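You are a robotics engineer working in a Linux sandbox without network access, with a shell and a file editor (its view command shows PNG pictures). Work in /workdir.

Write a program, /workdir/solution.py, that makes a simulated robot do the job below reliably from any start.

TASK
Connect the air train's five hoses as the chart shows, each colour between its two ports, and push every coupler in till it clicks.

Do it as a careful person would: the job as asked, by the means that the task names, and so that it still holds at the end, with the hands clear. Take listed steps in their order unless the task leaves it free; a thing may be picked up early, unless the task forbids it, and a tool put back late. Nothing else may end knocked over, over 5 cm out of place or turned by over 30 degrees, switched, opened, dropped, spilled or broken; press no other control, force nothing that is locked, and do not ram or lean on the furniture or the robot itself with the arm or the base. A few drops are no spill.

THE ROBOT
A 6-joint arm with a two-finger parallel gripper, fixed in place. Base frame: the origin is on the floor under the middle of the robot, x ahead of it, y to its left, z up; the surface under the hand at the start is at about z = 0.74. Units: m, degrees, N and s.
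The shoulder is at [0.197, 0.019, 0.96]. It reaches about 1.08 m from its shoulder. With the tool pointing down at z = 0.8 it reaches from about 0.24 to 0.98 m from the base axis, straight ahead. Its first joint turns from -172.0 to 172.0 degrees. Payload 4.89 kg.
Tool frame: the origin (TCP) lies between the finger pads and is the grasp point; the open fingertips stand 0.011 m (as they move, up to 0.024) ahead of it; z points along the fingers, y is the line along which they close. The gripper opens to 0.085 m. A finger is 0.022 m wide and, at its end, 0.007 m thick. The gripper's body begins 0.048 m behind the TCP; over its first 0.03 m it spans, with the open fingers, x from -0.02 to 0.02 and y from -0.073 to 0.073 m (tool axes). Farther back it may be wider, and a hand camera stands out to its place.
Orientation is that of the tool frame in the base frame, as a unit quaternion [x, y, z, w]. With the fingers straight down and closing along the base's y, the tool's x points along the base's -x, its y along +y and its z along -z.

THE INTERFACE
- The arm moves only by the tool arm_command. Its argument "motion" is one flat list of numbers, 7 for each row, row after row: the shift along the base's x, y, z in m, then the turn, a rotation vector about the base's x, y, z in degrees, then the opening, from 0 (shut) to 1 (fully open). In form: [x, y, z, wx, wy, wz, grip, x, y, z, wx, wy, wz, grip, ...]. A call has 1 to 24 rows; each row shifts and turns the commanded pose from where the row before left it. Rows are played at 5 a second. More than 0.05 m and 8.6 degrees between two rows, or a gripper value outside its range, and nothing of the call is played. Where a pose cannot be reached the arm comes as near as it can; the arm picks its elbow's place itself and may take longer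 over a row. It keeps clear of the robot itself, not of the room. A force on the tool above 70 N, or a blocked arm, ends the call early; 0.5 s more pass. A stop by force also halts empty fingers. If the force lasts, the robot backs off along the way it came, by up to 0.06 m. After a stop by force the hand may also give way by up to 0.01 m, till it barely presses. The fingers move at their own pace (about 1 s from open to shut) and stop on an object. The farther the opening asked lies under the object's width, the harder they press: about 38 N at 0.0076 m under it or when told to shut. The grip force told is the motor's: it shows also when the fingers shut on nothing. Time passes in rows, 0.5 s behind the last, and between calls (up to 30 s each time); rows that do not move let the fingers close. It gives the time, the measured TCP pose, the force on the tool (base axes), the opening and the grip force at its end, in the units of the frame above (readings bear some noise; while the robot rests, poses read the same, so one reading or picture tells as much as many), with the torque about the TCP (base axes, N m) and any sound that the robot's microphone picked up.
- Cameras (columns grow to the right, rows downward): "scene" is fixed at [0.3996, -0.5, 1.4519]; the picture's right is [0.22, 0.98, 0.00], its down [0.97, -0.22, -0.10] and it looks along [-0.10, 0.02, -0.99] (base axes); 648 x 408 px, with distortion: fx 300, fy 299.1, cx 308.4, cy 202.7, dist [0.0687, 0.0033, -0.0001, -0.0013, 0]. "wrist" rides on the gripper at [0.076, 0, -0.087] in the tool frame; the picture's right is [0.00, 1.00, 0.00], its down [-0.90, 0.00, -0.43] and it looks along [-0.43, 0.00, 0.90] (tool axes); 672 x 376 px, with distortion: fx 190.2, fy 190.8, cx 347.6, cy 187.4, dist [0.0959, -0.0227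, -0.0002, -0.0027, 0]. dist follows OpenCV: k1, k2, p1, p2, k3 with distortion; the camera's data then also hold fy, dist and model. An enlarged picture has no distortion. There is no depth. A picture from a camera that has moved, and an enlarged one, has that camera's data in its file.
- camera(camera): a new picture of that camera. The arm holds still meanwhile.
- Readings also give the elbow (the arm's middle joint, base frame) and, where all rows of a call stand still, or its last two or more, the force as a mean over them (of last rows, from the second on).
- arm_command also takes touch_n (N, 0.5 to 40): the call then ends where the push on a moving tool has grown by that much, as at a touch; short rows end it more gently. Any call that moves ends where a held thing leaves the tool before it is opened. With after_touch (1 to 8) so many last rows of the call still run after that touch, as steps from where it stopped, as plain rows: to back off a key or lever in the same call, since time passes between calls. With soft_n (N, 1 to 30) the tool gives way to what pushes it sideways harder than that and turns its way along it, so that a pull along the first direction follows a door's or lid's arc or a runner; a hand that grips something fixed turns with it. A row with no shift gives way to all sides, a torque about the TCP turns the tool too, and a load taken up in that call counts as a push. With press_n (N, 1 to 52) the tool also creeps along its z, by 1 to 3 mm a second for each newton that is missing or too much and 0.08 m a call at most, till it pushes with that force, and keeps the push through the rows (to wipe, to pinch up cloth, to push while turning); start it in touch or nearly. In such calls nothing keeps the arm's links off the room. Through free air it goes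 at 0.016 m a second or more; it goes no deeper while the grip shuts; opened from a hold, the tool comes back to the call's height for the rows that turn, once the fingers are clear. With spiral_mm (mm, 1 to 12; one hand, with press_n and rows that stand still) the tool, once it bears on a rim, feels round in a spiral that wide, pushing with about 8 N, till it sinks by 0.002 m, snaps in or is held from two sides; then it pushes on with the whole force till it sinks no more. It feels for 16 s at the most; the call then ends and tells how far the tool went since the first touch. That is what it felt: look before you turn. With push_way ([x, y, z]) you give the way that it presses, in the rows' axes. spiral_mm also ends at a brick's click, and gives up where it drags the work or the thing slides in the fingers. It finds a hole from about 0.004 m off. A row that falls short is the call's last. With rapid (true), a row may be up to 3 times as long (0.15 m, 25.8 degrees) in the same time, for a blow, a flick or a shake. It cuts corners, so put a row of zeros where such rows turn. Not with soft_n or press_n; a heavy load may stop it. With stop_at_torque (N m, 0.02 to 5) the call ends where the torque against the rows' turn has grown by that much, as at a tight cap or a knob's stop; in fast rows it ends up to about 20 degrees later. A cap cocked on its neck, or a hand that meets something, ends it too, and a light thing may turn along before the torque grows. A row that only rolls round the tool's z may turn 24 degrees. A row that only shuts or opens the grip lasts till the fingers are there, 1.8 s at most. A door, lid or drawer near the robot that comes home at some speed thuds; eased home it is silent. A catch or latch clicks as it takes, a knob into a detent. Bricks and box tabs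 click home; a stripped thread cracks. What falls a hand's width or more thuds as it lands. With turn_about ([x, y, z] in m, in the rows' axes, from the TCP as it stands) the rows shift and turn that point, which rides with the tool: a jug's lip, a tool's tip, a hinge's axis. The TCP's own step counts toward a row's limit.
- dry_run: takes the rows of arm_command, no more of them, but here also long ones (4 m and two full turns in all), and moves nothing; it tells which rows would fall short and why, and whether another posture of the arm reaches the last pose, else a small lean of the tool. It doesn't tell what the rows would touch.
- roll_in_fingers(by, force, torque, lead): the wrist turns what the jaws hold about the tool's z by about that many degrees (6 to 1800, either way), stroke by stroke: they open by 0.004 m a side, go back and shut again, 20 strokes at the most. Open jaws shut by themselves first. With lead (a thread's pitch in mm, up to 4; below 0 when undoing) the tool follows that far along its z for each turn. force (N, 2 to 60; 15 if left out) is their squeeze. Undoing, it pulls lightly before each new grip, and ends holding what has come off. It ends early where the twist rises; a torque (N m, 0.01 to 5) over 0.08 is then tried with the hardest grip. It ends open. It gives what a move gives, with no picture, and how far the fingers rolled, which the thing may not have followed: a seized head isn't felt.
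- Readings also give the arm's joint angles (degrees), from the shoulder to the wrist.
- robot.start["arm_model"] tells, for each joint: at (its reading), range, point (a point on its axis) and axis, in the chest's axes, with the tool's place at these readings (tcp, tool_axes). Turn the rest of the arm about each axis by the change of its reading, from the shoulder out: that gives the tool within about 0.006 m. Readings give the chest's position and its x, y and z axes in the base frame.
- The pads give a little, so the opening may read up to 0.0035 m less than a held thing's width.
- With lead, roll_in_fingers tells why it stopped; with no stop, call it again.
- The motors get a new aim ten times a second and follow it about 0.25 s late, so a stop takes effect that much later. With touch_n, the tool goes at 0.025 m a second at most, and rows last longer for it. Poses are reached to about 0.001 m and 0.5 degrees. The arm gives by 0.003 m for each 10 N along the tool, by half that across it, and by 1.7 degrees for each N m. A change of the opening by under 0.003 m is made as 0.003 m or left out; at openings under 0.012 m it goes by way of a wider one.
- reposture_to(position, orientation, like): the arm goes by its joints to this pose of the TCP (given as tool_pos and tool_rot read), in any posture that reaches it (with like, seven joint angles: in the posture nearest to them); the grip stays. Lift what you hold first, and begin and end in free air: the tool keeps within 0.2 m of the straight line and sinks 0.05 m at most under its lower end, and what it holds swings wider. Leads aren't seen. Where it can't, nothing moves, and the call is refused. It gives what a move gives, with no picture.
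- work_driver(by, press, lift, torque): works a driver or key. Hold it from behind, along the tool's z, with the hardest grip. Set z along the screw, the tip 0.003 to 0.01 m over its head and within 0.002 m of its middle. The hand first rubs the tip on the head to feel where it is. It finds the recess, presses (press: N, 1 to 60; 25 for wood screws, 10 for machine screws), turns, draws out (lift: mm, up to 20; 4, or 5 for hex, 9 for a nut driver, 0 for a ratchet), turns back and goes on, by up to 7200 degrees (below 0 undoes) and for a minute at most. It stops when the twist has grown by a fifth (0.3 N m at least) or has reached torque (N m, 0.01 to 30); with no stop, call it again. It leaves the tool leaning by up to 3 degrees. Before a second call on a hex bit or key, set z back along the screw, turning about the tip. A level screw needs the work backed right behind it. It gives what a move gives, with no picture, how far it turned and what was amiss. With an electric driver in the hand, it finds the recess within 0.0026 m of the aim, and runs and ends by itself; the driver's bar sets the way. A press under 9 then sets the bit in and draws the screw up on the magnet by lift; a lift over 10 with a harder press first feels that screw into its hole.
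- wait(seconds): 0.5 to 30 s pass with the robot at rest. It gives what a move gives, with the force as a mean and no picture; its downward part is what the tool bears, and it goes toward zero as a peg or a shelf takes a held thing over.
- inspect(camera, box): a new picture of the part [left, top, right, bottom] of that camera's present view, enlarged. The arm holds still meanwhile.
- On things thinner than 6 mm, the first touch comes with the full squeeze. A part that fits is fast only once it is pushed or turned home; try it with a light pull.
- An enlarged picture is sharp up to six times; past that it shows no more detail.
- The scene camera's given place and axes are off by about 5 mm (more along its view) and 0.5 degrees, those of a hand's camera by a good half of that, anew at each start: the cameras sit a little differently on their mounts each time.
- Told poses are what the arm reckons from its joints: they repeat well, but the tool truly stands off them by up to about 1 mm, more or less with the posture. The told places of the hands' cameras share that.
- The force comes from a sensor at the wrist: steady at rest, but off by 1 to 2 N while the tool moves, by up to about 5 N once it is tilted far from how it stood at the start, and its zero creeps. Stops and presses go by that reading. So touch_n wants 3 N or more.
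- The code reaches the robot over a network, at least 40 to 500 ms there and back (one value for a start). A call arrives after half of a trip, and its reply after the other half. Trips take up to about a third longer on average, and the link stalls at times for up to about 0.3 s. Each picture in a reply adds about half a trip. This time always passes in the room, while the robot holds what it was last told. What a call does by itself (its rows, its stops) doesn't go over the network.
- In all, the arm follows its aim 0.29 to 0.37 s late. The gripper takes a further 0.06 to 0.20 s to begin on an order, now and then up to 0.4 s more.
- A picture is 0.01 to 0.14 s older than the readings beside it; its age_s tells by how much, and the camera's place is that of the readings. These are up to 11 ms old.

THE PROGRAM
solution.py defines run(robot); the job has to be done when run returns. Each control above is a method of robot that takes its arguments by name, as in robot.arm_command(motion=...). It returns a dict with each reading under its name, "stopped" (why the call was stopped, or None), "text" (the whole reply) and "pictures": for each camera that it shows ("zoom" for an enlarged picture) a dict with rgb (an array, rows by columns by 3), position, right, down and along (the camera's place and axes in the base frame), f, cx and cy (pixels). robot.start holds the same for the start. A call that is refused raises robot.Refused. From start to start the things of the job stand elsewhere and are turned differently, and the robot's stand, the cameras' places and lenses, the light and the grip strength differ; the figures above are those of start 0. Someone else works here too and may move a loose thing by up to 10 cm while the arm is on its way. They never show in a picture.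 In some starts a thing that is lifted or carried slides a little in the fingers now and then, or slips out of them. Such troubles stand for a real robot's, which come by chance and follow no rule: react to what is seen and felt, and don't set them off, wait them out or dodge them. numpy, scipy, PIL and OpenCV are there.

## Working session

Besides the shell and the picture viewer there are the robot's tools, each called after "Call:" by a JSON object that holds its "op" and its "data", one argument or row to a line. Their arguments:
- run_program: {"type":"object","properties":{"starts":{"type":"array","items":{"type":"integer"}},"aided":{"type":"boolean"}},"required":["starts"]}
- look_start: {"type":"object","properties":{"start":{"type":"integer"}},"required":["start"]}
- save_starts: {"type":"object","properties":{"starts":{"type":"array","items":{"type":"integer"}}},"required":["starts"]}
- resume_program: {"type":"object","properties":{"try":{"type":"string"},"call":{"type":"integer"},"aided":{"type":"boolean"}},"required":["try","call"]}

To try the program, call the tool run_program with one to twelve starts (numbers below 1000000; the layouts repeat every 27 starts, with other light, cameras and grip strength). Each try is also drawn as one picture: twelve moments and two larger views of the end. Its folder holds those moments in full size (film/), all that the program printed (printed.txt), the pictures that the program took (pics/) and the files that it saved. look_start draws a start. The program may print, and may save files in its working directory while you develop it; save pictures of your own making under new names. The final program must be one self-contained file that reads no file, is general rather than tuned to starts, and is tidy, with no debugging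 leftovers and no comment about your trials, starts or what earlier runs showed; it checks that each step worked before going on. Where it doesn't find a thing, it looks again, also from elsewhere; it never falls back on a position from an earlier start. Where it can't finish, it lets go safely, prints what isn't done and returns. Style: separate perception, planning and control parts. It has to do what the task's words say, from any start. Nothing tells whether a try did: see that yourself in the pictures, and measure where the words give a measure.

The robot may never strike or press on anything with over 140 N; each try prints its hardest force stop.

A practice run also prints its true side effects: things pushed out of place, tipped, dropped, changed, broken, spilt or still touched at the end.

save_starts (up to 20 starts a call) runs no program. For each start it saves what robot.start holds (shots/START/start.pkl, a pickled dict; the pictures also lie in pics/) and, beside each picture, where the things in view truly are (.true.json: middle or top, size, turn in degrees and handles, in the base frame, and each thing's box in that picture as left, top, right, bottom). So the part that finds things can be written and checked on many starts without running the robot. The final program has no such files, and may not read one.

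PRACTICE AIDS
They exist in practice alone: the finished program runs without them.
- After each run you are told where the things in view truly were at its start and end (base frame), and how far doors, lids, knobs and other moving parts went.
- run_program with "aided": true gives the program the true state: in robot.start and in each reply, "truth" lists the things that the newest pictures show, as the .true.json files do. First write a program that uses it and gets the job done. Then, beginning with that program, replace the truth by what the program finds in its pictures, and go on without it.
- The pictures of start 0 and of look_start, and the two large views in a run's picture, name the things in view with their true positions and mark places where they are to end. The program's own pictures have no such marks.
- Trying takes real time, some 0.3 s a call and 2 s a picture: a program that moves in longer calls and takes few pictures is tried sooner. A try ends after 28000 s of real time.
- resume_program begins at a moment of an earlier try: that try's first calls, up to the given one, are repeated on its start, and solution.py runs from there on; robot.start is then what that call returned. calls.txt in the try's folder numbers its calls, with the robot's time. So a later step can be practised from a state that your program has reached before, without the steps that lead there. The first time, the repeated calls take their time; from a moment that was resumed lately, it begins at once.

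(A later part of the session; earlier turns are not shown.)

```bash
cd /workdir; for d in $(ls -d runs/*|tail -3); do echo $d; wc -l $d/log.txt; done; head -70 runs/011_start5/log.txt | sed 's/np.float64//g' | cut -c1-220
```

```text
runs/011_start0
160 runs/011_start0/log.txt
runs/011_start5
179 runs/011_start5/log.txt
runs/011_start9
151 runs/011_start9/log.txt
[12] train Train(middle=array([ 0.5474, -0.4194]), heading=(-45.04419513694477)) [ 0.0006  0.0016  0.004  -0.0029  0.0036  0.0032]
[15] end green cylinder in [-0.064  0.132] -90 0.94 set() {'red': 2, 'blue': 2, 'green': 2, 'yellow': 2, 'black': 2}
[17]    close Coupler(colour='green', centre=array([ 0.5943, -0.2806,  0.7473]), heading=(221.72879467778466), pitch=(-0.44795120953704154), score=(0.7742818095137726)) set() 0.008
[20]    pinch -0.2 0.0148 [1.67 0.44 0.12]
[23]    held [-2.1 -0.  19.4] 12.4 was [-2.1  0.  19.4] 12.4 0.68 [ 0.2  1.  -0.4]
[25]    push ['snap'] [11.1013  0.3621  1.2   ] it sank and bears agai
[25]    at [-1.0349 -0.7646 -0.0431]
[29]    port cylinder in -0.9 0.74
[32] end yellow oil trap in [-0.108 -0.106] 98 0.99 set() {'red': 2, 'blue': 2, 'yellow': 2, 'black': 2}
[34]    close Coupler(colour='yellow', centre=array([ 0.3967, -0.4152,  0.7473]), heading=(50.53019161841134), pitch=(-0.7705049282208947), score=(0.862486699731615)) set() 0.051
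[37]    pinch -0.4 0.0148 [-1.07  0.82  0.92]
[39]    held [-2.6  0.  19.5] 12.6 was [-2.6  0.  19.5] 12.6 0.85 [ 0.3  0.6 -0.2]
[41]    push ['snap'] [11.1015  0.0793  1.4   ] it sank and bears agai
[41]    at [ 0.8961 -0.925  -0.3885]
[45]    port oil trap in -2.3 0.93
[48] end yellow cylinder out [-0.064 -0.098] 105 0.99 {'train'} {'red': 2, 'blue': 2, 'yellow': 1, 'black': 2}
[50]    hose Pinch(pose=Pose(position=array([ 0.3681, -0.5099,  0.7641]), heading=(16.49999999999973), tilt=0.0, roll=0.0), gap=0.017, blockers=set(), room=0.006517150298922617) 0.095 0.0 [-0.105  -0.15    0.7474]
[53]    pinch -0.2 0.0052 [0.36 0.86 0.55]
[61] end yellow cylinder out [-0.024 -0.228] -15 1.0 {'train'} {'red': 2, 'blue': 2, 'yellow': 1, 'black': 2}
[63]    hose Pinch(pose=Pose(position=array([ 0.3491, -0.5288,  0.7641]), heading=(-57.5000000000001), tilt=0.0, roll=0.0), gap=0.017, blockers=set(), room=0.015557247116078084) 0.04 0.0 [-0.105  -0.335   0.7474]
[66]    pinch -0.1 0.0049 [0.28 0.4  0.53]
[74] end yellow cylinder out [-0.104 -0.352] -37 0.98 set() {'red': 2, 'blue': 2, 'yellow': 1, 'black': 2}
[76]    close Coupler(colour='yellow', centre=array([ 0.2248, -0.5948,  0.7473]), heading=(274.5079125113604), pitch=(-0.7734783811204363), score=(0.8575717986855113)) set() 0.071
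[79]    pinch -0.1 0.0148 [0.61 0.67 1.26]
[81]    held [-2.8  1.  19.8] 15.4 was [-0.8  0.  19.3] 12.7 0.94 [0.6 0.9 0.1]
[83]    push ['snap'] [11.3848 -0.4862  2.1   ] it sank and bears agai
[83]    at [ 2.2018  0.0007 -1.3123]
[87]    port cylinder out -2.5 0.92
[90] end red drier in [-0.208 -0.062] -97 0.99 set() {'red': 2, 'blue': 2, 'black': 2}
[92]    close Coupler(colour='red', centre=array([ 0.3568, -0.3148,  0.7474]), heading=(216.42752840525603), pitch=(0.48562924231729876), score=(0.8209802072498495)) set() 0.136
[95]    pinch -0.2 0.0148 [ 1.16 -0.02  0.26]
[97]    held [-2.  -0.  19.4] 11.4 was [-2.   0.  19.4] 11.4 0.61 [ 0.5  1.2 -0.3]
[99]    push ['snap'] [11.4552 -0.1326  1.4   ] it sank and bears agai
[99]    at [-1.0848 -0.8622 -0.6882]
[103]    port drier in -1.2 0.75
[106] end green flowmeter out [-0.   -0.13] 30 0.63 {'train', 'black'} {'red': 1, 'blue': 2, 'green': 1, 'black': 2}
[108]    hose Pinch(pose=Pose(position=array([ 0.3618, -0.4763,  0.7641]), heading=(-31.000000000000178), tilt=0.0, roll=0.0), gap=0.017, blockers=set(), room=0.04413119460815265) 0.1 0.0 [-0.105  -0.225   0.7474]
[111]    pinch -0.2 0.0052 [0.06 0.43 0.69]
[119] end red pump out [-0.028 -0.216] -45 0.94 {'train'} {'red': 1, 'blue': 2, 'green': 1, 'black': 2}
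[121]    hose Pinch(pose=Pose(position=array([ 0.3799, -0.4372,  0.7641]), heading=(-88.49969528976764), tilt=0.0, roll=0.0), gap=0.017, blockers=set(), room=0.057262330542532006) 0.115 0.0 [-0.105  -0.225   0.7474]
[123]    pinch 8.4 0.0171 [ 0.6 -0.9  2.3]
[123] Trying again: the fingers met something else.
[128] end red pump out [-0.028 -0.216] -45 0.96 {'train'} {'red': 1, 'blue': 2, 'green': 1, 'black': 2}
[130]    hose Pinch(pose=Pose(position=array([ 0.3784, -0.4174,  0.7641]), heading=(-99.50030471023223), tilt=0.0, roll=0.0), gap=0.017, blockers=set(), room=0.06695488797898036) 0.135 0.0 [-0.105  -0.24    0.7474]
[133]    pinch -0.1 0.0052 [-0.68  1.38  3.12]
[138]    off 2.8 0.4 [-0.2  1.3  0.1] [-71.9, 10.5, 0.0, 126.7, 137.0, 89.9, 27.4]
[142] end red pump out [-0.048 -0.234] -37 0.9 set() {'red': 1, 'blue': 1, 'green': 1, 'black': 2}
[144]    close Coupler(colour='red', centre=array([ 0.3478, -0.55  ,  0.7469]), heading=(274.5441842091525), pitch=(-2.4489808484296693), score=(0.7234380291277523)) set() 0.016
[147]    pinch -0.1 0.0148 [1.25 0.78 0.11]
[149]    held [-2.   0.  19.7] 14.4 was [-2.   0.  19.7] 14.4 0.45 [0.2 0.2 0. ]
[153] Trying again: the red coupler didn't go into pump out and was laid down.
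[158] end green flowmeter out [-0.072 -0.14 ] 45 0.91 set() {'red': 1, 'blue': 1, 'green': 1, 'black': 2}
[160]    close Coupler(colour='green', centre=array([ 0.3991, -0.4662,  0.7471]), heading=(355.69146671257306), pitch=(-1.2099824657692844), score=(0.3742232753101798)) {'red'} 0.011
[162]    hose Pinch(pose=Pose(position=array([ 0.3231, -0.459 ,  0.7641]), heading=(-8.499999999999865), tilt=0.0, roll=0.0), gap=0.017, blockers=set(), room=0.08231961659646196) 0.075 0.0 [-0.125  -0.12    0.7474]
[165]    pinch -0.3 0.0043 [-0.19  1.15  0.53]
[173] end green flowmeter out [-0.124 -0.114] 53 0.95 set() {'red': 1, 'blue': 1, 'green': 1, 'black': 2}
[175]    close Coupler(colour='green', centre=array([ 0.3828, -0.4099,  0.7468]), heading=(0.6513139325758853), pitch=(-3.190973017543717), score=(0.6121378920489324)) set() 0.062
[178]    pinch -0.3 0.0148 [-1.47  1.3   3.19]
[179] Trying again: the arm didn't get where it should.
[184] end green flowmeter out [-0.124 -0.112] 53 0.93 set() {'red': 1, 'blue': 1, 'green': 1, 'black': 2}
[186]    close Coupler(colour='green', centre=array([ 0.3847, -0.4087,  0.7468]), heading=(8.336075080180478), pitch=(-3.193777889903041), score=(0.6102158661303395)) set() 0.075
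[189]    pinch 0.0 0.0148 [-1.81  0.14  0.17]
[191]    held [-2.1  1.  20.8] 24.0 was [-2.1  0.  20. ] 15.1 0.6 [-0.3  0.4 -1. ]
[193]    push [] [ 9.3337  0.1486 -1.8   ] it sank and bears agai
[196]    held [-2.1  1.  20.8] 24.0 was [-2.1  1.  20.8] 24.0 0.6 [ 0.2  0.9 -0.4]
[198]    push [] [ 4.526  -0.7036  0.7   ] it sank and bears agai
[201]    held [-2.1  1.  20.8] 24.0 was [-2.1  1.  20.8] 24.0 0.61 [-0.1  1.1 -0.7]
[203]    push [] [5.3739 0.1456 0.5   ] it sank and bears agai
[209] Trying again: the green coupler didn't go into flowmeter out and was laid down.
[214] end green flowmeter out [-0.046  0.044] 53 0.92 set() {'red': 1, 'blue': 1, 'green': 1, 'black': 2}
```

```bash
cd /workdir && wc -l src/*.py tools/* && cat src/00_head.py src/10_view.py
```

```text
  160 src/00_head.py
  139 src/10_view.py
   93 src/20_map.py
  140 src/25_fit.py
  206 src/30_plan.py
  106 src/40_arm.py
  305 src/50_job.py
   35 tools/base.py
    4 tools/build.sh
   27 tools/devwrap.py
   17 tools/mont.py
   20 tools/off.py
    3 tools/show.py
   30 tools/tri.py
   33 tools/tri2.py
 1318 total
"""Connect the five hoses of the air train as its chart shows.

The program works from the hand camera alone. It finds the row of ports and
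calibrates the camera on it. Then, coupler by coupler, it surveys the bench,
picks a coupler that the fingers can reach (or first draws one clear by its
hose), carries it to its port, pushes it in until it snaps and checks its seat.

Parts: 1 the job and its geometry, 2 perception, 3 planning, 4 control, 5 the job's steps.
"""
from dataclasses import dataclass, replace
from functools import cached_property

import cv2
import numpy as np
from scipy import ndimage
from scipy.optimize import least_squares
from scipy.spatial.transform import Rotation
from scipy.special import expit

# ----------------------------------------------------------------------------
# 1. The job and its geometry (m, degrees, N)
# ----------------------------------------------------------------------------

CHART = {
    "red": ("pump out", "drier in"),
    "blue": ("drier out", "flowmeter in"),
    "green": ("flowmeter out", "cylinder in"),
    "yellow": ("cylinder out", "oil trap in"),
    "black": ("oil trap out", "gas counter in"),
}
# The train's build: how far each port lies to the left of the middle of the row.
PORTS = {
    "gas counter in": 0.300, "flowmeter in": 0.204, "flowmeter out": 0.156, "pump out": 0.060,
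    "oil trap in": -0.036, "oil trap out": -0.084, "drier in": -0.156, "drier out": -0.204,
    "cylinder in": -0.276, "cylinder out": -0.324,
}
BENCH_Z = 0.74
PORT_Z = BENCH_Z + 0.042
PORT_LENGTH = 0.0115
UNIT_TOP = BENCH_Z + 0.082
TRAIN_HALF_LENGTH = 0.348

# A coupler's parts along its axis, from the middle of its sleeve: (from, to, radius).
TAIL = (-0.020, -0.013, 0.005)
SLEEVE = (-0.013, 0.013, 0.0074)
NOSE = (0.013, 0.027, 0.004)
HOSE_RADIUS = 0.0035

FULL_OPENING = 0.085
FINGER_REACH = 0.0235
FINGER_HALF_WIDTH = 0.011
FINGER_THICKNESS = 0.007
FIRST_JOINT = np.array([0.06, 0.0])
WRIST_OFFSET = 0.134
CAMERA_IN_TOOL = np.array([0.076, 0.0, -0.087])

UP = np.array([0.0, 0.0, 1.0])


def direction(heading, pitch=0.0):
    """Unit vector for a heading and a pitch (nose up is positive)."""
    h, p = np.radians([heading, pitch])
    return np.array([np.cos(h) * np.cos(p), np.sin(h) * np.cos(p), np.sin(p)])


def heading_of(vector):
    return float(np.degrees(np.arctan2(vector[1], vector[0])))


def wrapped(angle):
    return (angle + 180.0) % 360.0 - 180.0


def unit(vector):
    return vector / np.linalg.norm(vector, axis=-1, keepdims=True)


@dataclass
class Pose:
    """A pose of the hand: fingers down, tilted towards the heading and rolled about it.
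    They close across the heading, and the camera is behind them."""
    position: np.ndarray
    heading: float
    tilt: float = 0.0
    roll: float = 0.0

    @staticmethod
    def of(position, axes):
        heading, roll, lean = Rotation.from_matrix(axes * [-1, 1, -1]).as_euler("ZXY", degrees=True)
        return Pose(position, heading, -lean, roll)

    @property
    def axes(self):
        turned = Rotation.from_euler("ZXY", [self.heading, self.roll, -self.tilt], degrees=True)
        return turned.as_matrix() * [-1, 1, -1]

    @property
    def wrist_turn(self):
        """The heading as seen from the arm; the wrist's stop lies near 180."""
        return wrapped(self.heading - arm_heading(self.position))

    def shifted(self, by):
        return replace(self, position=self.position + by)

    def at_height(self, z):
        return self.shifted(UP * (z - self.position[2]))

    def way_to(self, goal, step, turn):
        """Even steps to the goal that don't take the wrist through its stop."""
        swing = (goal.wrist_turn - self.wrist_turn
                 + wrapped(arm_heading(goal.position) - arm_heading(self.position)))
        shift = goal.position - self.position
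        angles = np.array([swing, goal.tilt - self.tilt, goal.roll - self.roll])
        count = int(max(1, np.ceil(np.linalg.norm(shift) / step), np.ceil(np.linalg.norm(angles) / turn)))
        return [Pose(self.position + shift * share, *([self.heading, self.tilt, self.roll] + angles * share))
                for share in np.arange(1, count + 1) / count]


def arm_heading(position):
    """The heading of the arm's plane while the hand is at this place; the wrist stands off to its left."""
    spoke = position[:2] - FIRST_JOINT
    return heading_of(spoke) - np.degrees(np.arcsin(min(WRIST_OFFSET / np.linalg.norm(spoke), 1.0)))


@dataclass
class Train:
    """The row of units. Its own axes: ahead (into the ports), left and up."""
    middle: np.ndarray
    heading: float

    @property
    def axes(self):
        return np.column_stack([direction(self.heading), direction(self.heading + 90.0), UP])

    def place(self, ahead, left, z):
        return np.append(self.middle, 0.0) + self.axes @ [ahead, left, z]

    def local(self, points):
        return (np.asarray(points) - np.append(self.middle, 0.0)) @ self.axes

    def port(self, name):
        """The middle of the port's mouth."""
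        return self.place(0.0, PORTS[name], PORT_Z)


@dataclass
class Coupler:
    colour: str
    centre: np.ndarray
    heading: float
    pitch: float = 0.0
    score: float = 0.0

    @property
    def axis(self):
        return direction(self.heading, self.pitch)

    def at(self, along):
        return self.centre + along * self.axis


# ----------------------------------------------------------------------------
# 2. Perception
# ----------------------------------------------------------------------------

class View:
    """An undistorted picture and its camera. `mount` corrects the camera's told
    place (3 shifts) and axes (a rotation vector), both in the camera's axes."""

    def __init__(self, picture, mount=np.zeros(6)):
        self.picture = picture
        told = np.column_stack([picture["right"], picture["down"], picture["along"]])
        self.origin = np.asarray(picture["position"]) + told @ mount[:3]
        self.axes = told @ Rotation.from_rotvec(mount[3:]).as_matrix()
        self.focal = picture["f"]
        self.centre = np.array([picture["cx"], picture["cy"]])
        self.size = np.array(picture["rgb"].shape[1::-1])

    def project(self, points):
        seen = (points - self.origin) @ self.axes
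        return self.centre + self.focal * seen[..., :2] / np.maximum(seen[..., 2:], 1e-3)

    def shows(self, points, margin=2):
        pixels = self.project(points)
        return np.all((pixels >= margin) & (pixels < self.size - margin), axis=-1)

    def rays(self, pixels):
        flat = (pixels - self.centre) / self.focal
        return unit(np.concatenate([flat, np.ones_like(flat[..., :1])], axis=-1) @ self.axes.T)

    def on_level(self, pixels, z):
        rays = self.rays(pixels)
        return self.origin + rays * (z - self.origin[2]) / np.minimum(rays[..., 2:], -1e-3)

    def sample(self, image, points):
        """The image's values at a 2-D array of points in the room."""
        pixels = self.project(points).astype(np.float32)
        return cv2.remap(image, pixels[..., 0], pixels[..., 1], cv2.INTER_LINEAR)

    @cached_property
    def balanced(self):
        """The picture scaled so that the grey bench reads (1, 1, 1)."""
        image = cv2.GaussianBlur(self.picture["rgb"].astype(np.float32), (0, 0), 0.7)
        pixels = image[::4, ::4].reshape(-1, 3)
        top = pixels.max(axis=1)
        plain = (np.ptp(pixels, axis=1) < 0.3 * top) & (top > 0.5 * np.percentile(top, 85))
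        return image / np.maximum(np.median(pixels[plain] if plain.any() else pixels, axis=0), 1.0)

    @cached_property
    def colours(self):
        """For each paint, how surely every pixel shows it (0 to 1). Brass counts as yellow."""
        hue, saturation, value = cv2.split(cv2.cvtColor(self.balanced, cv2.COLOR_RGB2HSV))

        def paint(middle, spread, least):
            return (expit((spread - np.abs(wrapped(hue - middle))) / 2.5)
                    * expit((saturation - least) / 0.04) * expit((saturation * value - 0.10) / 0.02))

        maps = {"red": paint(358, 20, 0.40), "yellow": paint(45, 23, 0.40),
                "green": paint(130, 35, 0.33), "blue": paint(220, 22, 0.36)}
        maps["black"] = expit((0.52 - value) / 0.04) * np.clip(1.0 - sum(maps.values()), 0.0, 1.0)
        return {name: sure.astype(np.float32) for name, sure in maps.items()}


def find_train(view):
    """The pose of the port pattern among the picture's brass spots, or None."""
    count, _, stats, middles = cv2.connectedComponentsWithStats(
        (view.colours["yellow"] > 0.5).astype(np.uint8))
    if count < 2:
        return None
    spots = view.on_level(middles[1:], PORT_Z)
    scale = np.abs((spots - view.origin) @ view.axes[:, 2]) / view.focal
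    area = stats[1:, cv2.CC_STAT_AREA] * scale ** 2
    spots = spots[(area > 6e-5) & (area < 1.2e-3) & (np.linalg.norm(spots[:, :2], axis=1) < 1.3), :2]
    lefts = np.array(list(PORTS.values()))
    best, best_score = None, 6.5
    for i, first in enumerate(spots):
        for second in spots[:i]:
            span = np.linalg.norm(first - second)
            if span < 0.2:
                continue
            left = (first - second) / span
            if first[0] * left[1] - first[1] * left[0] < 0:
                left = -left
            reach = (first - second) @ left
            for k, m in zip(*np.nonzero(np.abs(lefts[:, None] - lefts - reach) < 0.015)):
                middle = (first + second - (lefts[k] + lefts[m]) * left) / 2
                misses = np.linalg.norm(middle + lefts[:, None, None] * left - spots, axis=2).min(axis=1)
                score = np.sum(np.clip(1 - (misses / 0.018) ** 2, 0, 1))
                if score > best_score:
                    ahead = np.array([left[1], -left[0]])
                    best_score = score
                    best = Train(middle - ahead * PORT_LENGTH / 2, heading_of(ahead))
    return best


def find_bore(view, train, name, reach):
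    """The pixel of a port's open bore within `reach` of where it is expected, or None."""
    mouth, cell = train.port(name), 0.0004
    if not view.shows(mouth, margin=12):
        return None
    steps = np.arange(-reach - 0.011, reach + 0.011, cell)
    grid = mouth + steps[None, :, None] * train.axes[:, 1] + steps[:, None, None] * UP
    patch = view.sample(view.balanced, grid)
    yellowness = patch[..., :2].mean(axis=2) - patch[..., 2]
    brass = np.clip(yellowness / max(0.6 * np.percentile(yellowness, 95), 0.1), 0.0, 1.0)
    radius = np.hypot(*np.mgrid[-25:26, -25:26]) * cell
    ring, bore = (radius > 0.0063) & (radius < 0.0095), radius < 0.0035
    fit = cv2.matchTemplate(brass, (ring / ring.sum() - bore / bore.sum()).astype(np.float32), cv2.TM_CCORR)
    row, column = np.unravel_index(fit.argmax(), fit.shape)
    window = np.s_[row:row + 51, column:column + 51]
    if fit[row, column] < 0.5 or np.percentile(brass[window][ring], 10) < 0.5:
        return None
    weight = np.clip(0.7 - brass[window], 0, None) * (radius < 0.0072)
    if weight.sum() < 1.0:
        return None
    return view.project(np.tensordot(weight, grid[window], 2) / weight.sum())


def calibrate(pictures, train):
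    """Fit the train's pose and the camera's mount to the bores in several pictures.
    Gives (train, mount), or None where too few bores are seen or they don't agree."""
    def misfit(values):
        fitted, mount = Train(values[:2], values[2]), values[3:]
        views = [View(picture, mount) for picture in pictures]
        errors = [(views[i].project(fitted.port(name)) - pixel) / views[i].focal / 0.002
                  for i, name, pixel in sightings]
        return np.concatenate(errors + [mount[:3] / 0.002, mount[3:] / 0.004])

    sightings = [(i, name, find_bore(view, train, name, 0.016))
                 for i, view in enumerate(map(View, pictures)) for name in PORTS]
    sightings = [sighting for sighting in sightings if sighting[2] is not None]
    if len(sightings) < 12 or len({name for _, name, _ in sightings}) < 7:
        return None
    start = np.concatenate([train.middle, [train.heading], np.zeros(6)])
    result = least_squares(misfit, start, loss="soft_l1", f_scale=2.0, x_scale="jac")
    if np.median(np.abs(result.fun[:2 * len(sightings)])) > 1.5:
        return None
    return Train(result.x[:2], result.x[2]), result.x[3:]
```

```bash
cd /workdir && cat src/20_map.py src/25_fit.py
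```

```text
class BenchMap:
    """The paints lying on a part of the bench, seen straight from above in the train's axes."""

    def __init__(self, views, train, ahead, left, cell=0.001):
        self.train, self.cell = train, cell
        self.corner = np.array([ahead[0], left[0]])
        rows, columns = np.meshgrid(np.arange(*ahead, cell), np.arange(*left, cell), indexing="ij")
        local = np.stack([rows, columns, np.full_like(rows, BENCH_Z + 0.006)], axis=-1)
        points = train.place(0, 0, 0) + local @ train.axes.T
        self.seen = np.zeros(rows.shape, bool)
        self.paint = {colour: np.zeros(rows.shape, np.float32) for colour in CHART}
        for view in views:
            fresh = view.shows(points) & ~self.seen & (rows < 0.008)
            for colour, layer in self.paint.items():
                layer[fresh] = view.sample(view.colours[colour], points)[fresh]
            self.seen |= fresh
        self.taken = np.clip(sum(self.paint.values()), 0.0, 1.0)

    def read(self, layer, points):
        """The layer's values at these points (x, y, ...) of the room."""
        flat = (points[..., :2] - self.train.middle) @ self.train.axes[:2, :2]
        cells = np.moveaxis((flat - self.corner) / self.cell, -1, 0)
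        return ndimage.map_coordinates(layer, cells, order=1, output=np.float32)

    def point(self, row, column):
        return self.train.place(*(self.corner + self.cell * np.array([row, column])), BENCH_Z + SLEEVE[2])


def patch(along, across, step=0.002):
    """Points (along, across) that fill a rectangle."""
    spans = [np.linspace(low, high, max(2, round((high - low) / step) + 1)) for low, high in (along, across)]
    return np.stack(np.meshgrid(*spans), axis=-1).reshape(-1, 2)


def both_sides(points):
    return np.vstack([points, points * [1, -1]])


def laid_out(points, centres, headings):
    """Points (along, across) put at each of the centres and headings."""
    angle = np.radians(headings)[..., None]
    along, across = points.T
    return np.asarray(centres)[..., None, :2] + np.stack(
        [along * np.cos(angle) - across * np.sin(angle), along * np.sin(angle) + across * np.cos(angle)], axis=-1)


def coupler_scores(bench, colour, centres, headings):
    """How well couplers of this colour at these places fit the map (about 1 at best)."""
    own, brass = bench.paint[colour], bench.paint["yellow"]
    others = np.clip(bench.taken - own - (brass if colour != "yellow" else 0), 0.0, 1.0)

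    def share(layer, points):
        return bench.read(layer, laid_out(points, centres, headings)).mean(axis=-1)

    def shown(layer, points):
        return share(layer, points) + 0.6 * share(others, points)

    sleeve = patch((-0.010, 0.010), (-0.006, 0.006), 0.003)
    nose = patch((0.018, 0.025), (-0.002, 0.002))
    tail = patch((-0.0185, -0.0165), (-0.002, 0.002))
    hose = patch((-0.034, -0.026), (-0.001, 0.001))
    beside = both_sides(np.vstack([patch((0.019, 0.027), (0.0075, 0.0085)), patch((-0.028, -0.020), (0.008, 0.009)),
                                   patch((-0.008, 0.008), (0.0115, 0.0125), 0.004)]))
    beyond = patch((0.033, 0.037), (-0.002, 0.002))
    score = (0.45 * shown(own, sleeve) + 0.3 * shown(brass, nose) + 0.1 * shown(brass, tail)
             + 0.15 * shown(own, hose) - 0.25 * share(own, beside)
             - (0.3 if colour == "yellow" else 0.05) * share(own, beyond))
    if colour != "yellow":
        score -= 0.2 * share(brass, hose) + 0.2 * share(brass, beyond) * share(brass, beside)
    return score * (share(own, sleeve) > 0.4) * (share(brass, nose) + share(brass, tail) > 0.3)


def find_couplers(bench, colour):
    """The couplers of one colour that lie on the map, the surest first."""
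    width = ndimage.uniform_filter(bench.paint[colour], round(0.013 / bench.cell))
    near_brass = ndimage.maximum_filter(bench.paint["yellow"], round(0.04 / bench.cell)) > 0.5
    stride = round(0.002 / bench.cell)
    cells = np.argwhere(((width > 0.62) & near_brass)[::stride, ::stride]) * stride
    if not len(cells):
        return []
    centres = np.array([bench.point(*cell) for cell in cells])
    headings = np.arange(0.0, 360.0, 7.5)
    scores = coupler_scores(bench, colour, centres[:, None], headings[None])
    found = []
    while scores.max() > 0.62:
        index, turn = np.unravel_index(scores.argmax(), scores.shape)
        best = Coupler(colour, centres[index], headings[turn], score=float(scores.max()))
        found.append(best)
        along, across = ((centres - best.centre) @ np.column_stack([best.axis, np.cross(UP, best.axis)])).T
        scores[(np.abs(along) < 0.026) & (np.abs(across) < 0.012)] = 0.0
    return found


def trace_hose(bench, coupler, length=0.22, step=0.005):
    """Follow a hose on the map from its coupler, also where other things cross it.
    Gives its points and their headings towards the coupler."""
    own = ndimage.gaussian_filter(bench.paint[coupler.colour], 0.0015 / bench.cell)
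    guide = own + 0.5 * np.clip(bench.taken - bench.paint[coupler.colour], 0.0, 1.0)
    feeler = patch((0.003, 0.018), (-0.001, 0.001), 0.003)
    turns = np.arange(-32.0, 33.0, 4.0)
    point, heading = coupler.at(TAIL[0]), coupler.heading + 180.0
    trail, hidden = [], 0
    while len(trail) * step < length and hidden < 6:
        support = bench.read(guide, laid_out(feeler, point, heading + turns)).mean(axis=-1)
        if support.max() < 0.3:
            break
        heading += turns[np.argmax(support - 0.003 * np.abs(turns))]
        point = point + step * direction(heading)
        trail.append((point, heading + 180.0))
        hidden = 0 if bench.read(own, point[None])[0] > 0.4 else hidden + 1
    return trail


def silhouette_depths(origin, rays, coupler, parts):
    """How far inside the outline of each part (a cylinder on the coupler's axis) each ray passes."""
    offset = origin - coupler.centre
    cosine = rays @ coupler.axis
    sine = np.sqrt(np.maximum(1.0 - cosine ** 2, 1e-4))
    aside = np.abs(np.cross(rays, coupler.axis) @ offset) / sine
    along = offset @ coupler.axis + cosine * (cosine * (offset @ coupler.axis) - rays @ offset) / sine ** 2
    depths = []
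    for start, end, radius in parts:
        chord = np.sqrt(np.maximum(radius ** 2 - aside ** 2, 0.0)) * np.abs(cosine)
        depths.append(np.minimum(radius - aside, chord + sine * np.minimum(along - start, end - along)))
    return depths


class CouplerModel:
    """Compares the pixels round a coupler with what a coupler in a given pose would show."""
    STUB = (-0.034, TAIL[0], HOSE_RADIUS)

    def __init__(self, view, near, margin, with_nose=True):
        self.colour = near.colour
        self.origin = view.origin
        self.parts = [self.STUB, TAIL, SLEEVE] + [NOSE] * with_nose
        distance = (near.centre - view.origin) @ view.axes[:, 2]
        stride = max(1, round(0.0005 * view.focal / distance))
        self.pixel_mm = 1000 * stride * distance / view.focal
        pixels = np.stack(np.meshgrid(*[np.arange(0, size, stride) for size in view.size]), axis=-1).reshape(-1, 2)
        rays = view.rays(pixels.astype(float))
        inside = np.max(silhouette_depths(self.origin, rays, near, self.parts[1:]), axis=0) > -margin
        if not with_nose:
            mouth = [(NOSE[0], NOSE[1], 0.014)]
            beside = silhouette_depths(self.origin, rays, near, mouth)[0] < 0
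            inside &= beside | (near.colour != "yellow")
        self.rays, (columns, rows) = rays[inside], pixels[inside].T
        paints = {colour: layer[rows, columns] for colour, layer in view.colours.items()}
        self.brass = cv2.morphologyEx(view.colours["yellow"], cv2.MORPH_CLOSE, np.ones((5, 5)))[rows, columns]
        self.own = paints[near.colour]
        self.brass_counts = 1.0 if with_nose else beside[inside]
        self.open = 1.0 - np.clip(sum(paints[colour] for colour in ("red", "green", "blue")
                                      if colour != near.colour), 0.0, 1.0) * 0.7

    def drawn(self, coupler, blur, swell):
        """How much paint and how much brass each pixel would show."""
        depths = silhouette_depths(self.origin, self.rays, coupler, self.parts)
        eye = (self.origin - coupler.centre) @ coupler.axis
        paint, brass, free = 0.0, 0.0, 1.0
        for part, depth in sorted(zip(self.parts, depths), key=lambda pair: abs(eye - np.mean(pair[0][:2]))):
            cover = free * expit((depth + swell) / blur)
            free = free - cover
            paint, brass = (paint, brass + cover) if part in (TAIL, NOSE) else (paint + cover, brass)
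        return paint, brass

    def errors(self, coupler, blur, swell=0.0):
        paint, brass = self.drawn(coupler, blur, swell)
        if self.colour == "yellow":
            errors = [paint + brass - self.brass]
        elif self.colour == "black":
            errors = [(brass - self.brass) * self.brass_counts, 0.5 * paint * (1.0 - self.own)]
        else:
            errors = [(brass - self.brass) * self.brass_counts, paint - self.own]
        return (np.array(errors) * self.open).ravel() * self.pixel_mm

    def agreement(self, coupler):
        """The share of the coupler that shows as it should."""
        paint, brass = self.drawn(coupler, 0.0003, 0.0)
        paint_seen = np.sum(paint * self.own) / max(np.sum(paint), 1.0)
        brass_seen = np.sum(brass * self.brass) / max(np.sum(brass), 1.0)
        return float(min(paint_seen + 0.15, brass_seen)) * (np.sum(paint) * self.pixel_mm ** 2 > 150)


def nudged(coupler, change):
    """The coupler shifted (along, to the left, up) and turned (heading, pitch)."""
    along, left, up, heading, pitch = change[:5]
    shift = along * direction(coupler.heading) + left * direction(coupler.heading + 90.0) + up * UP
    return replace(coupler, centre=coupler.centre + shift,
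                   heading=coupler.heading + heading, pitch=coupler.pitch + pitch)


def fit_coupler(view, guess, spread, starts=((0, 0, 0, 0, 0),), with_nose=True):
    """Refine a coupler's pose in a close view. `spread` tells how far each of the five
    figures of nudged() may be off, `starts` where to begin. Its score is its agreement."""
    spread, starts = np.append(spread, 0.0003), np.array(starts, float)
    model = CouplerModel(view, guess, 0.005 + np.abs(starts[:, :3]).max(), with_nose)
    if len(model.rays) < 100:
        return replace(guess, score=0.0)
    costs = [np.sum(model.errors(nudged(guess, start), 0.001) ** 2) + np.sum((start / spread[:5]) ** 2)
             for start in starts]
    scaled = np.append(starts[np.argmin(costs)], 0.0) / spread
    for blur, margin in ((0.0008, 0.004), (0.0003, 0.002)):
        model = CouplerModel(view, nudged(guess, scaled * spread), margin, with_nose)
        scaled = least_squares(
            lambda x: np.append(model.errors(nudged(guess, x * spread), blur, x[5] * spread[5]), x),
            scaled, max_nfev=25).x
    fitted = nudged(guess, scaled * spread)
    return replace(fitted, score=model.agreement(fitted))


def fit_lying(view, guess):
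    return fit_coupler(view, guess, (0.005, 0.003, 0.0005, 6.0, 1.0))


def fit_held(view, guess):
    starts = [(along, 0, up, 0, pitch) for along in np.arange(-0.009, 0.0091, 0.003)
              for up in (-0.004, 0.0, 0.004) for pitch in (-20, -10, 0, 10, 20)]
    return fit_coupler(view, guess, (0.004, 0.0015, 0.0012, 0.7, 4.0), starts)


def port_state(view, train, name, colour):
    """'empty', 'home', 'partly in' or 'unclear'."""
    if find_bore(view, train, name, 0.004) is not None:
        return "empty"
    home = Coupler(colour, train.port(name) - SLEEVE[1] * train.axes[:, 0], train.heading)
    fitted = fit_coupler(view, home, (0.006, 0.001, 0.0003, 2.0, 1.0),
                         [(-out, 0, 0, 0, 0) for out in np.arange(0, 0.013, 0.002)], with_nose=False)
    out = (home.centre - fitted.centre) @ train.axes[:, 0]
    print("   port", name, round(out * 1e3, 1), round(fitted.score, 2))  # DEV
    if fitted.score < 0.5:
        return "unclear"
    return "home" if out < 0.0022 else "partly in"
```

```bash
cd /workdir && cat src/30_plan.py src/40_arm.py
```

```text
# ----------------------------------------------------------------------------
# 3. Planning
# ----------------------------------------------------------------------------

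GRASP_TILT = 12.0
GRASP_SETBACK = 0.002
GRASP_GAP = 0.022
HOSE_GAP = 0.017
TIP_CLEARANCE = 0.0006
BENCH_DEPTH = 0.33

HAND_OUTLINE = np.array(
    [(x * side, y * flank, z) for side in (-1, 1) for flank in (-1, 1) for x, y, z in (
        (0.011, 0.019, 0.0235), (0.011, 0.025, 0.0), (0.014, 0.036, -0.022), (0.02, 0.052, -0.042),
        (0.02, 0.066, -0.058), (0.02, 0.066, -0.078))]
    + [(*(radius * direction(turn)[:2]), z) for turn in range(0, 360, 30)
       for radius, z in ((0.04, -0.09), (0.045, -0.16), (0.06, -0.22), (0.06, -0.3))]
    + [CAMERA_IN_TOOL + 0.022 * np.array([x, y, z]) for x in (-1, 1) for y in (-1, 1) for z in (-1, 1)])


def room_to_train(pose, train, plugged=()):
    """How far the hand could go towards the train before it touches a unit or a plugged coupler."""
    ahead, left, z = train.local(pose.position + HAND_OUTLINE @ pose.axes.T).T
    front = np.where(np.abs(z - PORT_Z) < 0.016, 0.0, PORT_LENGTH)
    for name in plugged:
        front[(np.abs(z - PORT_Z) < 0.014) & (np.abs(left - PORTS[name]) < 0.025)] = TAIL[0] - SLEEVE[1]
    front[(np.abs(left) > TRAIN_HALF_LENGTH + 0.03) | (z > BENCH_Z + 0.34)] = 0.1
    return float(np.min(front - ahead))


def route(start, goal, train, lowest=0.0):
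    """Poses from start to goal that rise over `lowest` first and keep off the train."""
    high_start = start.at_height(max(start.position[2], lowest))
    high_goal = goal.at_height(max(goal.position[2], lowest))
    way = [high_start] + high_start.way_to(high_goal, 0.035, 7.0)
    short = [max(0.02 - room_to_train(pose, train), 0.0) for pose in way]
    short = ndimage.maximum_filter1d(short, 3)
    return [pose.shifted(-by * train.axes[:, 0]) for pose, by in zip(way, short)] + [goal]


def pinch_pose(point, heading, tilt):
    """The hand with its fingertips just over the bench and its pads on both sides of the point."""
    turn = wrapped(heading - arm_heading(point))
    pose = Pose(point, heading + np.clip(turn, -170.0, 170.0) - turn, tilt)
    lowest = FINGER_REACH * np.cos(np.radians(tilt)) + FINGER_HALF_WIDTH * abs(np.sin(np.radians(tilt)))
    rise = BENCH_Z + TIP_CLEARANCE + lowest - point[2]
    return pose.shifted(pose.axes[:, 2] * rise / pose.axes[2, 2])


@dataclass
class Pinch:
    """A way to take hold, and what lies in the fingers' way."""
    pose: Pose
    gap: float
    blockers: set
    room: float


def obstacle_layers(bench):
    """The map's paints without the shadows that line the coloured things."""
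    coloured = np.clip(bench.taken - bench.paint["black"], 0.0, 1.0) > 0.5
    lining = ndimage.distance_transform_edt(~coloured) * bench.cell < 0.0045
    return {**bench.paint, "black": bench.paint["black"] * ~lining, "unseen": ~bench.seen}


def plan_pinch(bench, layers, point, heading, radius, gap, tilt, plugged):
    """The pinch of a round thing, set off to the side where that keeps the fingers clear."""
    play = gap / 2 - radius - 0.0015
    fingers = both_sides(patch((-0.013, 0.013), (gap / 2, gap / 2 + FINGER_THICKNESS + 0.001), 0.001))
    best = None
    for aside in (0.0, -play / 2, play / 2, -play, play):
        swept = np.vstack([fingers + [0, aside],
                           both_sides(patch((-0.011, 0.011), (radius + 0.0035, gap / 2), 0.001))])
        swept = swept[np.abs(swept[:, 1]) > radius + 0.003]
        points = laid_out(swept, point, heading)
        covered = {name: float(np.sum(bench.read(layer, points) > 0.6)) for name, layer in layers.items()}
        cost = sum(covered.values()) + 2000 * abs(aside)
        if best is None or cost < best[0]:
            best = cost, aside, {name for name, area in covered.items() if area > 16}
    _, aside, blockers = best
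    pose = pinch_pose(point + aside * direction(heading + 90.0), heading, tilt)
    room = room_to_train(pose, bench.train, plugged)
    if room < 0.004:
        blockers.add("train")
    if bench.train.local(point)[0] < 0.012 - BENCH_DEPTH:
        blockers.add("edge")
    return Pinch(pose, gap, blockers, room)


def plan_grasp(bench, layers, coupler, plugged):
    return plan_pinch(bench, layers, coupler.at(-GRASP_SETBACK), coupler.heading,
                      SLEEVE[2], GRASP_GAP, GRASP_TILT, plugged)


def plan_hose_pinch(bench, layers, coupler, plugged, shunned=()):
    """The clear pinch on a coupler's hose nearest to it: (pinch, hose length between them), or None."""
    trail = trace_hose(bench, coupler)
    options = []
    for index in range(3, len(trail) - 2):
        point = np.append(trail[index][0][:2], BENCH_Z + HOSE_RADIUS)
        heading = heading_of(trail[index - 2][0] - trail[index + 2][0])
        own = bench.read(bench.paint[coupler.colour], laid_out(patch((-0.01, 0.01), (-0.001, 0.001)), point, heading))
        if own.mean() < 0.8 or any(np.linalg.norm(point[:2] - place[:2]) < 0.015 for place in shunned):
            continue
        for flip in (0.0, 180.0):
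            pinch = plan_pinch(bench, layers, point, heading + flip, HOSE_RADIUS, HOSE_GAP, 0.0, plugged)
            if not pinch.blockers:
                options.append((index + 8 * (flip > 0), pinch, 0.005 * (index + 1) - TAIL[0], flip))
    return min(options, key=lambda option: option[0])[1:] if options else None


def refit_hose_pinch(bench, pinch, colour, plugged):
    """The planned pinch set on the hose as a close map shows it; None where it isn't clear."""
    pose, layers = pinch.pose, obstacle_layers(bench)
    own = ndimage.gaussian_filter(bench.paint[colour], 0.002 / bench.cell)
    asides, turns = np.arange(-0.008, 0.0081, 0.0005), np.arange(-20.0, 21.0, 2.5)
    for along in (0.0, -0.006, 0.006, -0.012, 0.012):
        middles = pose.position + along * direction(pose.heading) + asides[:, None] * direction(pose.heading + 90.0)
        support = bench.read(own, laid_out(patch((-0.012, 0.012), (-0.001, 0.001)), middles[:, None],
                                           pose.heading + turns[None])).mean(axis=-1)
        support -= 5.0 * np.abs(asides)[:, None]
        index, turn = np.unravel_index(support.argmax(), support.shape)
        point = np.append(middles[index][:2], BENCH_Z + HOSE_RADIUS)
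        pinch = plan_pinch(bench, layers, point, pose.heading + turns[turn], HOSE_RADIUS, HOSE_GAP, 0.0, plugged)
        if support.max() > 0.7 and not pinch.blockers:
            return pinch
    return None


def clear_place(bench, layers, coupler, anchor):
    """A free place to lay a coupler, near where it is and within its hose's reach of `anchor`."""
    taken = np.any([layer > 0.5 for layer in layers.values()], axis=0)
    free = ndimage.distance_transform_edt(~taken) * bench.cell
    ahead, left = np.meshgrid(np.arange(-0.27, -0.10, 0.005), np.arange(-0.42, 0.42, 0.005))
    places = bench.train.place(0, 0, BENCH_Z + SLEEVE[2]) + np.column_stack(
        [ahead.ravel(), left.ravel()]) @ bench.train.axes[:, :2].T
    worth = (np.minimum(bench.read(free, places), 0.045) - 0.12 * np.linalg.norm(places - coupler.centre, axis=1)
             - np.maximum(np.linalg.norm(places, axis=1) - 1.14, 0.0))
    if anchor is not None:
        worth -= np.maximum(np.linalg.norm(places - anchor, axis=1) - 0.40, 0.0)
    return places[np.argmax(worth)]


def assign_ports(couplers, open_ports):
    """Pairs (coupler, port) for one hose's loose ends, such that the hose won't cross itself."""
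    ports = sorted(open_ports, key=PORTS.get)
    if len(couplers) == 2 and len(ports) == 2:
        left = np.cross(UP, couplers[0].axis + couplers[1].axis)
        return list(zip(sorted(couplers, key=lambda coupler: coupler.centre @ left), ports))
    return [(coupler, port) for coupler in couplers for port in ports]


def choose_end(bench, loose, plugged, failures):
    """The next (coupler, port, grasp). A begun hose comes first, then those near the train,
    over which the others would come to lie; an end waits while a loose hose is in its way."""
    layers = obstacle_layers(bench)
    unfinished = {colour for colour, ports in CHART.items() if not set(ports) <= set(plugged)}
    options = []
    for colour, couplers in loose.items():
        open_ports = [port for port in CHART[colour] if port not in plugged]
        depth = -np.mean([bench.train.local(coupler.centre)[0] for coupler in couplers])
        ends = [(coupler, port, plan_grasp(bench, layers, coupler, plugged))
                for coupler, port in assign_ports(couplers, open_ports)]
        waits = [bool(grasp.blockers) and grasp.blockers <= unfinished - {colour} for _, _, grasp in ends]
        for (coupler, port, grasp), waiting in zip(ends, waits):
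            cost = (depth - 0.5 * (len(open_ports) == 1) + 1.0 * waiting + 0.1 * any(waits)
                    + 0.03 * bool(grasp.blockers) + 0.15 * failures[colour]
                    + 0.03 * np.linalg.norm(coupler.centre - bench.train.port(port)))
            options.append((cost, coupler, port, grasp))
    return min(options, key=lambda option: option[0])[1:]


@dataclass
class Hold:
    """How a coupler sits in the hand: its sleeve's middle and its axis in the tool frame."""
    colour: str
    centre: np.ndarray
    axis: np.ndarray

    @staticmethod
    def of(coupler, pose):
        return Hold(coupler.colour, (coupler.centre - pose.position) @ pose.axes, coupler.axis @ pose.axes)

    def coupler(self, pose):
        axis = pose.axes @ self.axis
        return Coupler(self.colour, pose.position + pose.axes @ self.centre,
                       heading_of(axis), float(np.degrees(np.arcsin(axis[2]))))

    @property
    def level_tilt(self):
        """The hand's tilt at which the coupler lies level."""
        return float(np.degrees(np.arctan2(self.axis[2], -self.axis[0])))

    def pose_for(self, point, along, heading):
        """The pose that brings the coupler's point `along` its axis to `point`, as level as may be."""
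        pose = Pose(point, heading, float(np.clip(self.level_tilt, 7.0, 24.0)))
        return pose.shifted(-pose.axes @ (self.centre + along * self.axis))

    @property
    def fit_to_push(self):
        """Deep enough between the pads, with the sleeve's front free and not too far from level."""
        front = self.centre + SLEEVE[1] * self.axis
        return (3.0 < self.level_tilt < 28.0 and -0.023 < front[0] < -0.0105
                and self.centre[2] < FINGER_REACH - 0.0005)


# ----------------------------------------------------------------------------
# 4. Control
# ----------------------------------------------------------------------------

class Trouble(Exception):
    """A step didn't work; the job looks again and goes on from what it sees."""


class Arm:
    """Moves the hand between poses, takes its pictures and keeps what was heard."""

    def __init__(self, robot):
        self.robot = robot
        self.reading = robot.start
        self.sounds = []
        self.mount = np.zeros(6)
        self.grip = min(robot.start["finger_gap"] / FULL_OPENING, 1.0)
        self.pose = self.measured()

    def measured(self):
        axes = Rotation.from_quat(self.reading["tool_rot"]).as_matrix()
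        return Pose.of(np.array(self.reading["tool_pos"]), axes)

    @property
    def gap(self):
        return self.reading["finger_gap"]

    @property
    def force(self):
        return np.array(self.reading.get("mean force", self.reading["contact_force"]))

    def _listen(self, reply):
        if reply.get("heard"):
            self.sounds.append(str(reply["heard"]))
        return reply

    def heard(self, sound, since=0):
        return any(sound in noise for noise in self.sounds[since:])

    def _play(self, rows, **options):
        motion = [float(value) for row in rows for value in row]
        self.reading = self._listen(self.robot.arm_command(motion=motion, **options))
        if self.reading["stopped"]:
            self.pose = self.measured()
        return not self.reading["stopped"]

    def move(self, *goals, step=0.04, turn=8.0, settle=0, **options):
        """Go through the poses. False where the arm was stopped or ends off the last one."""
        for attempt in range(2):
            path = [self.pose]
            for goal in goals[-1:] if attempt else goals:
                path += path[-1].way_to(goal, step, turn)
            path += [path[-1]] * settle
            while len(path) > 1:
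                part, path = path[:25], path[24:]
                rows = [[*(b.position - a.position),
                         *Rotation.from_matrix(b.axes @ a.axes.T).as_rotvec(degrees=True), self.grip]
                        for a, b in zip(part, part[1:])]
                self.pose = part[-1]
                if not self._play(rows, **options):
                    return False
            there = self.measured()
            off = np.linalg.norm(there.position - self.pose.position)
            askew = np.degrees(Rotation.from_matrix(there.axes @ self.pose.axes.T).magnitude())
            if off < 0.002 + 0.0004 * np.linalg.norm(self.force) and askew < 1.5:
                return True
            print("   off", round(off * 1e3, 1), round(askew, 1), self.force, self.reading["joint angles"])  # DEV
            self.pose = there
            if np.linalg.norm(self.force) > 8.0:
                break
        return False

    def shift(self, by, **options):
        return self.move(self.pose.shifted(by), **options)

    def set_gap(self, gap):
        self.grip = gap / FULL_OPENING
        self._play([[0.0] * 6 + [self.grip]])

    def press_in(self, way, force, search):
        """Feel for a bore within `search` and push into it."""
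        self._play([[0.0] * 6 + [self.grip]], press_n=force, spiral_mm=search * 1000,
                   push_way=[float(value) for value in way])
        self.pose = self.measured()

    def look(self, zoom, u=0.517, v=0.5):
        """An enlarged view round the point (u, v), given as shares of the hand camera's picture."""
        height, width = self.robot.start["pictures"]["wrist"]["rgb"].shape[:2]
        half = 0.5 / zoom
        u, v = np.clip([u, v], half, 1 - half)
        box = [round(value) for value in
               (width * (u - half), height * (v - half), width * (u + half), height * (v + half))]
        reply = self._listen(self.robot.inspect(camera="wrist", box=box))
        return View(reply["pictures"]["zoom"], self.mount)

    def look_at(self, point, zoom):
        """An enlarged view round a point in the room."""
        lens = self.robot.start["pictures"]["wrist"]
        start_axes = Rotation.from_quat(self.robot.start["tool_rot"]).as_matrix()
        in_tool = (point - self.pose.position) @ self.pose.axes - CAMERA_IN_TOOL
        right, down, depth = (start_axes @ in_tool) @ np.column_stack([lens["right"], lens["down"], lens["along"]])
        height, width = lens["rgb"].shape[:2]
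        return self.look(zoom, (lens["cx"] + lens["f"] * right / depth) / width,
                         (lens["cy"] + lens["f"] * down / depth) / height)
```

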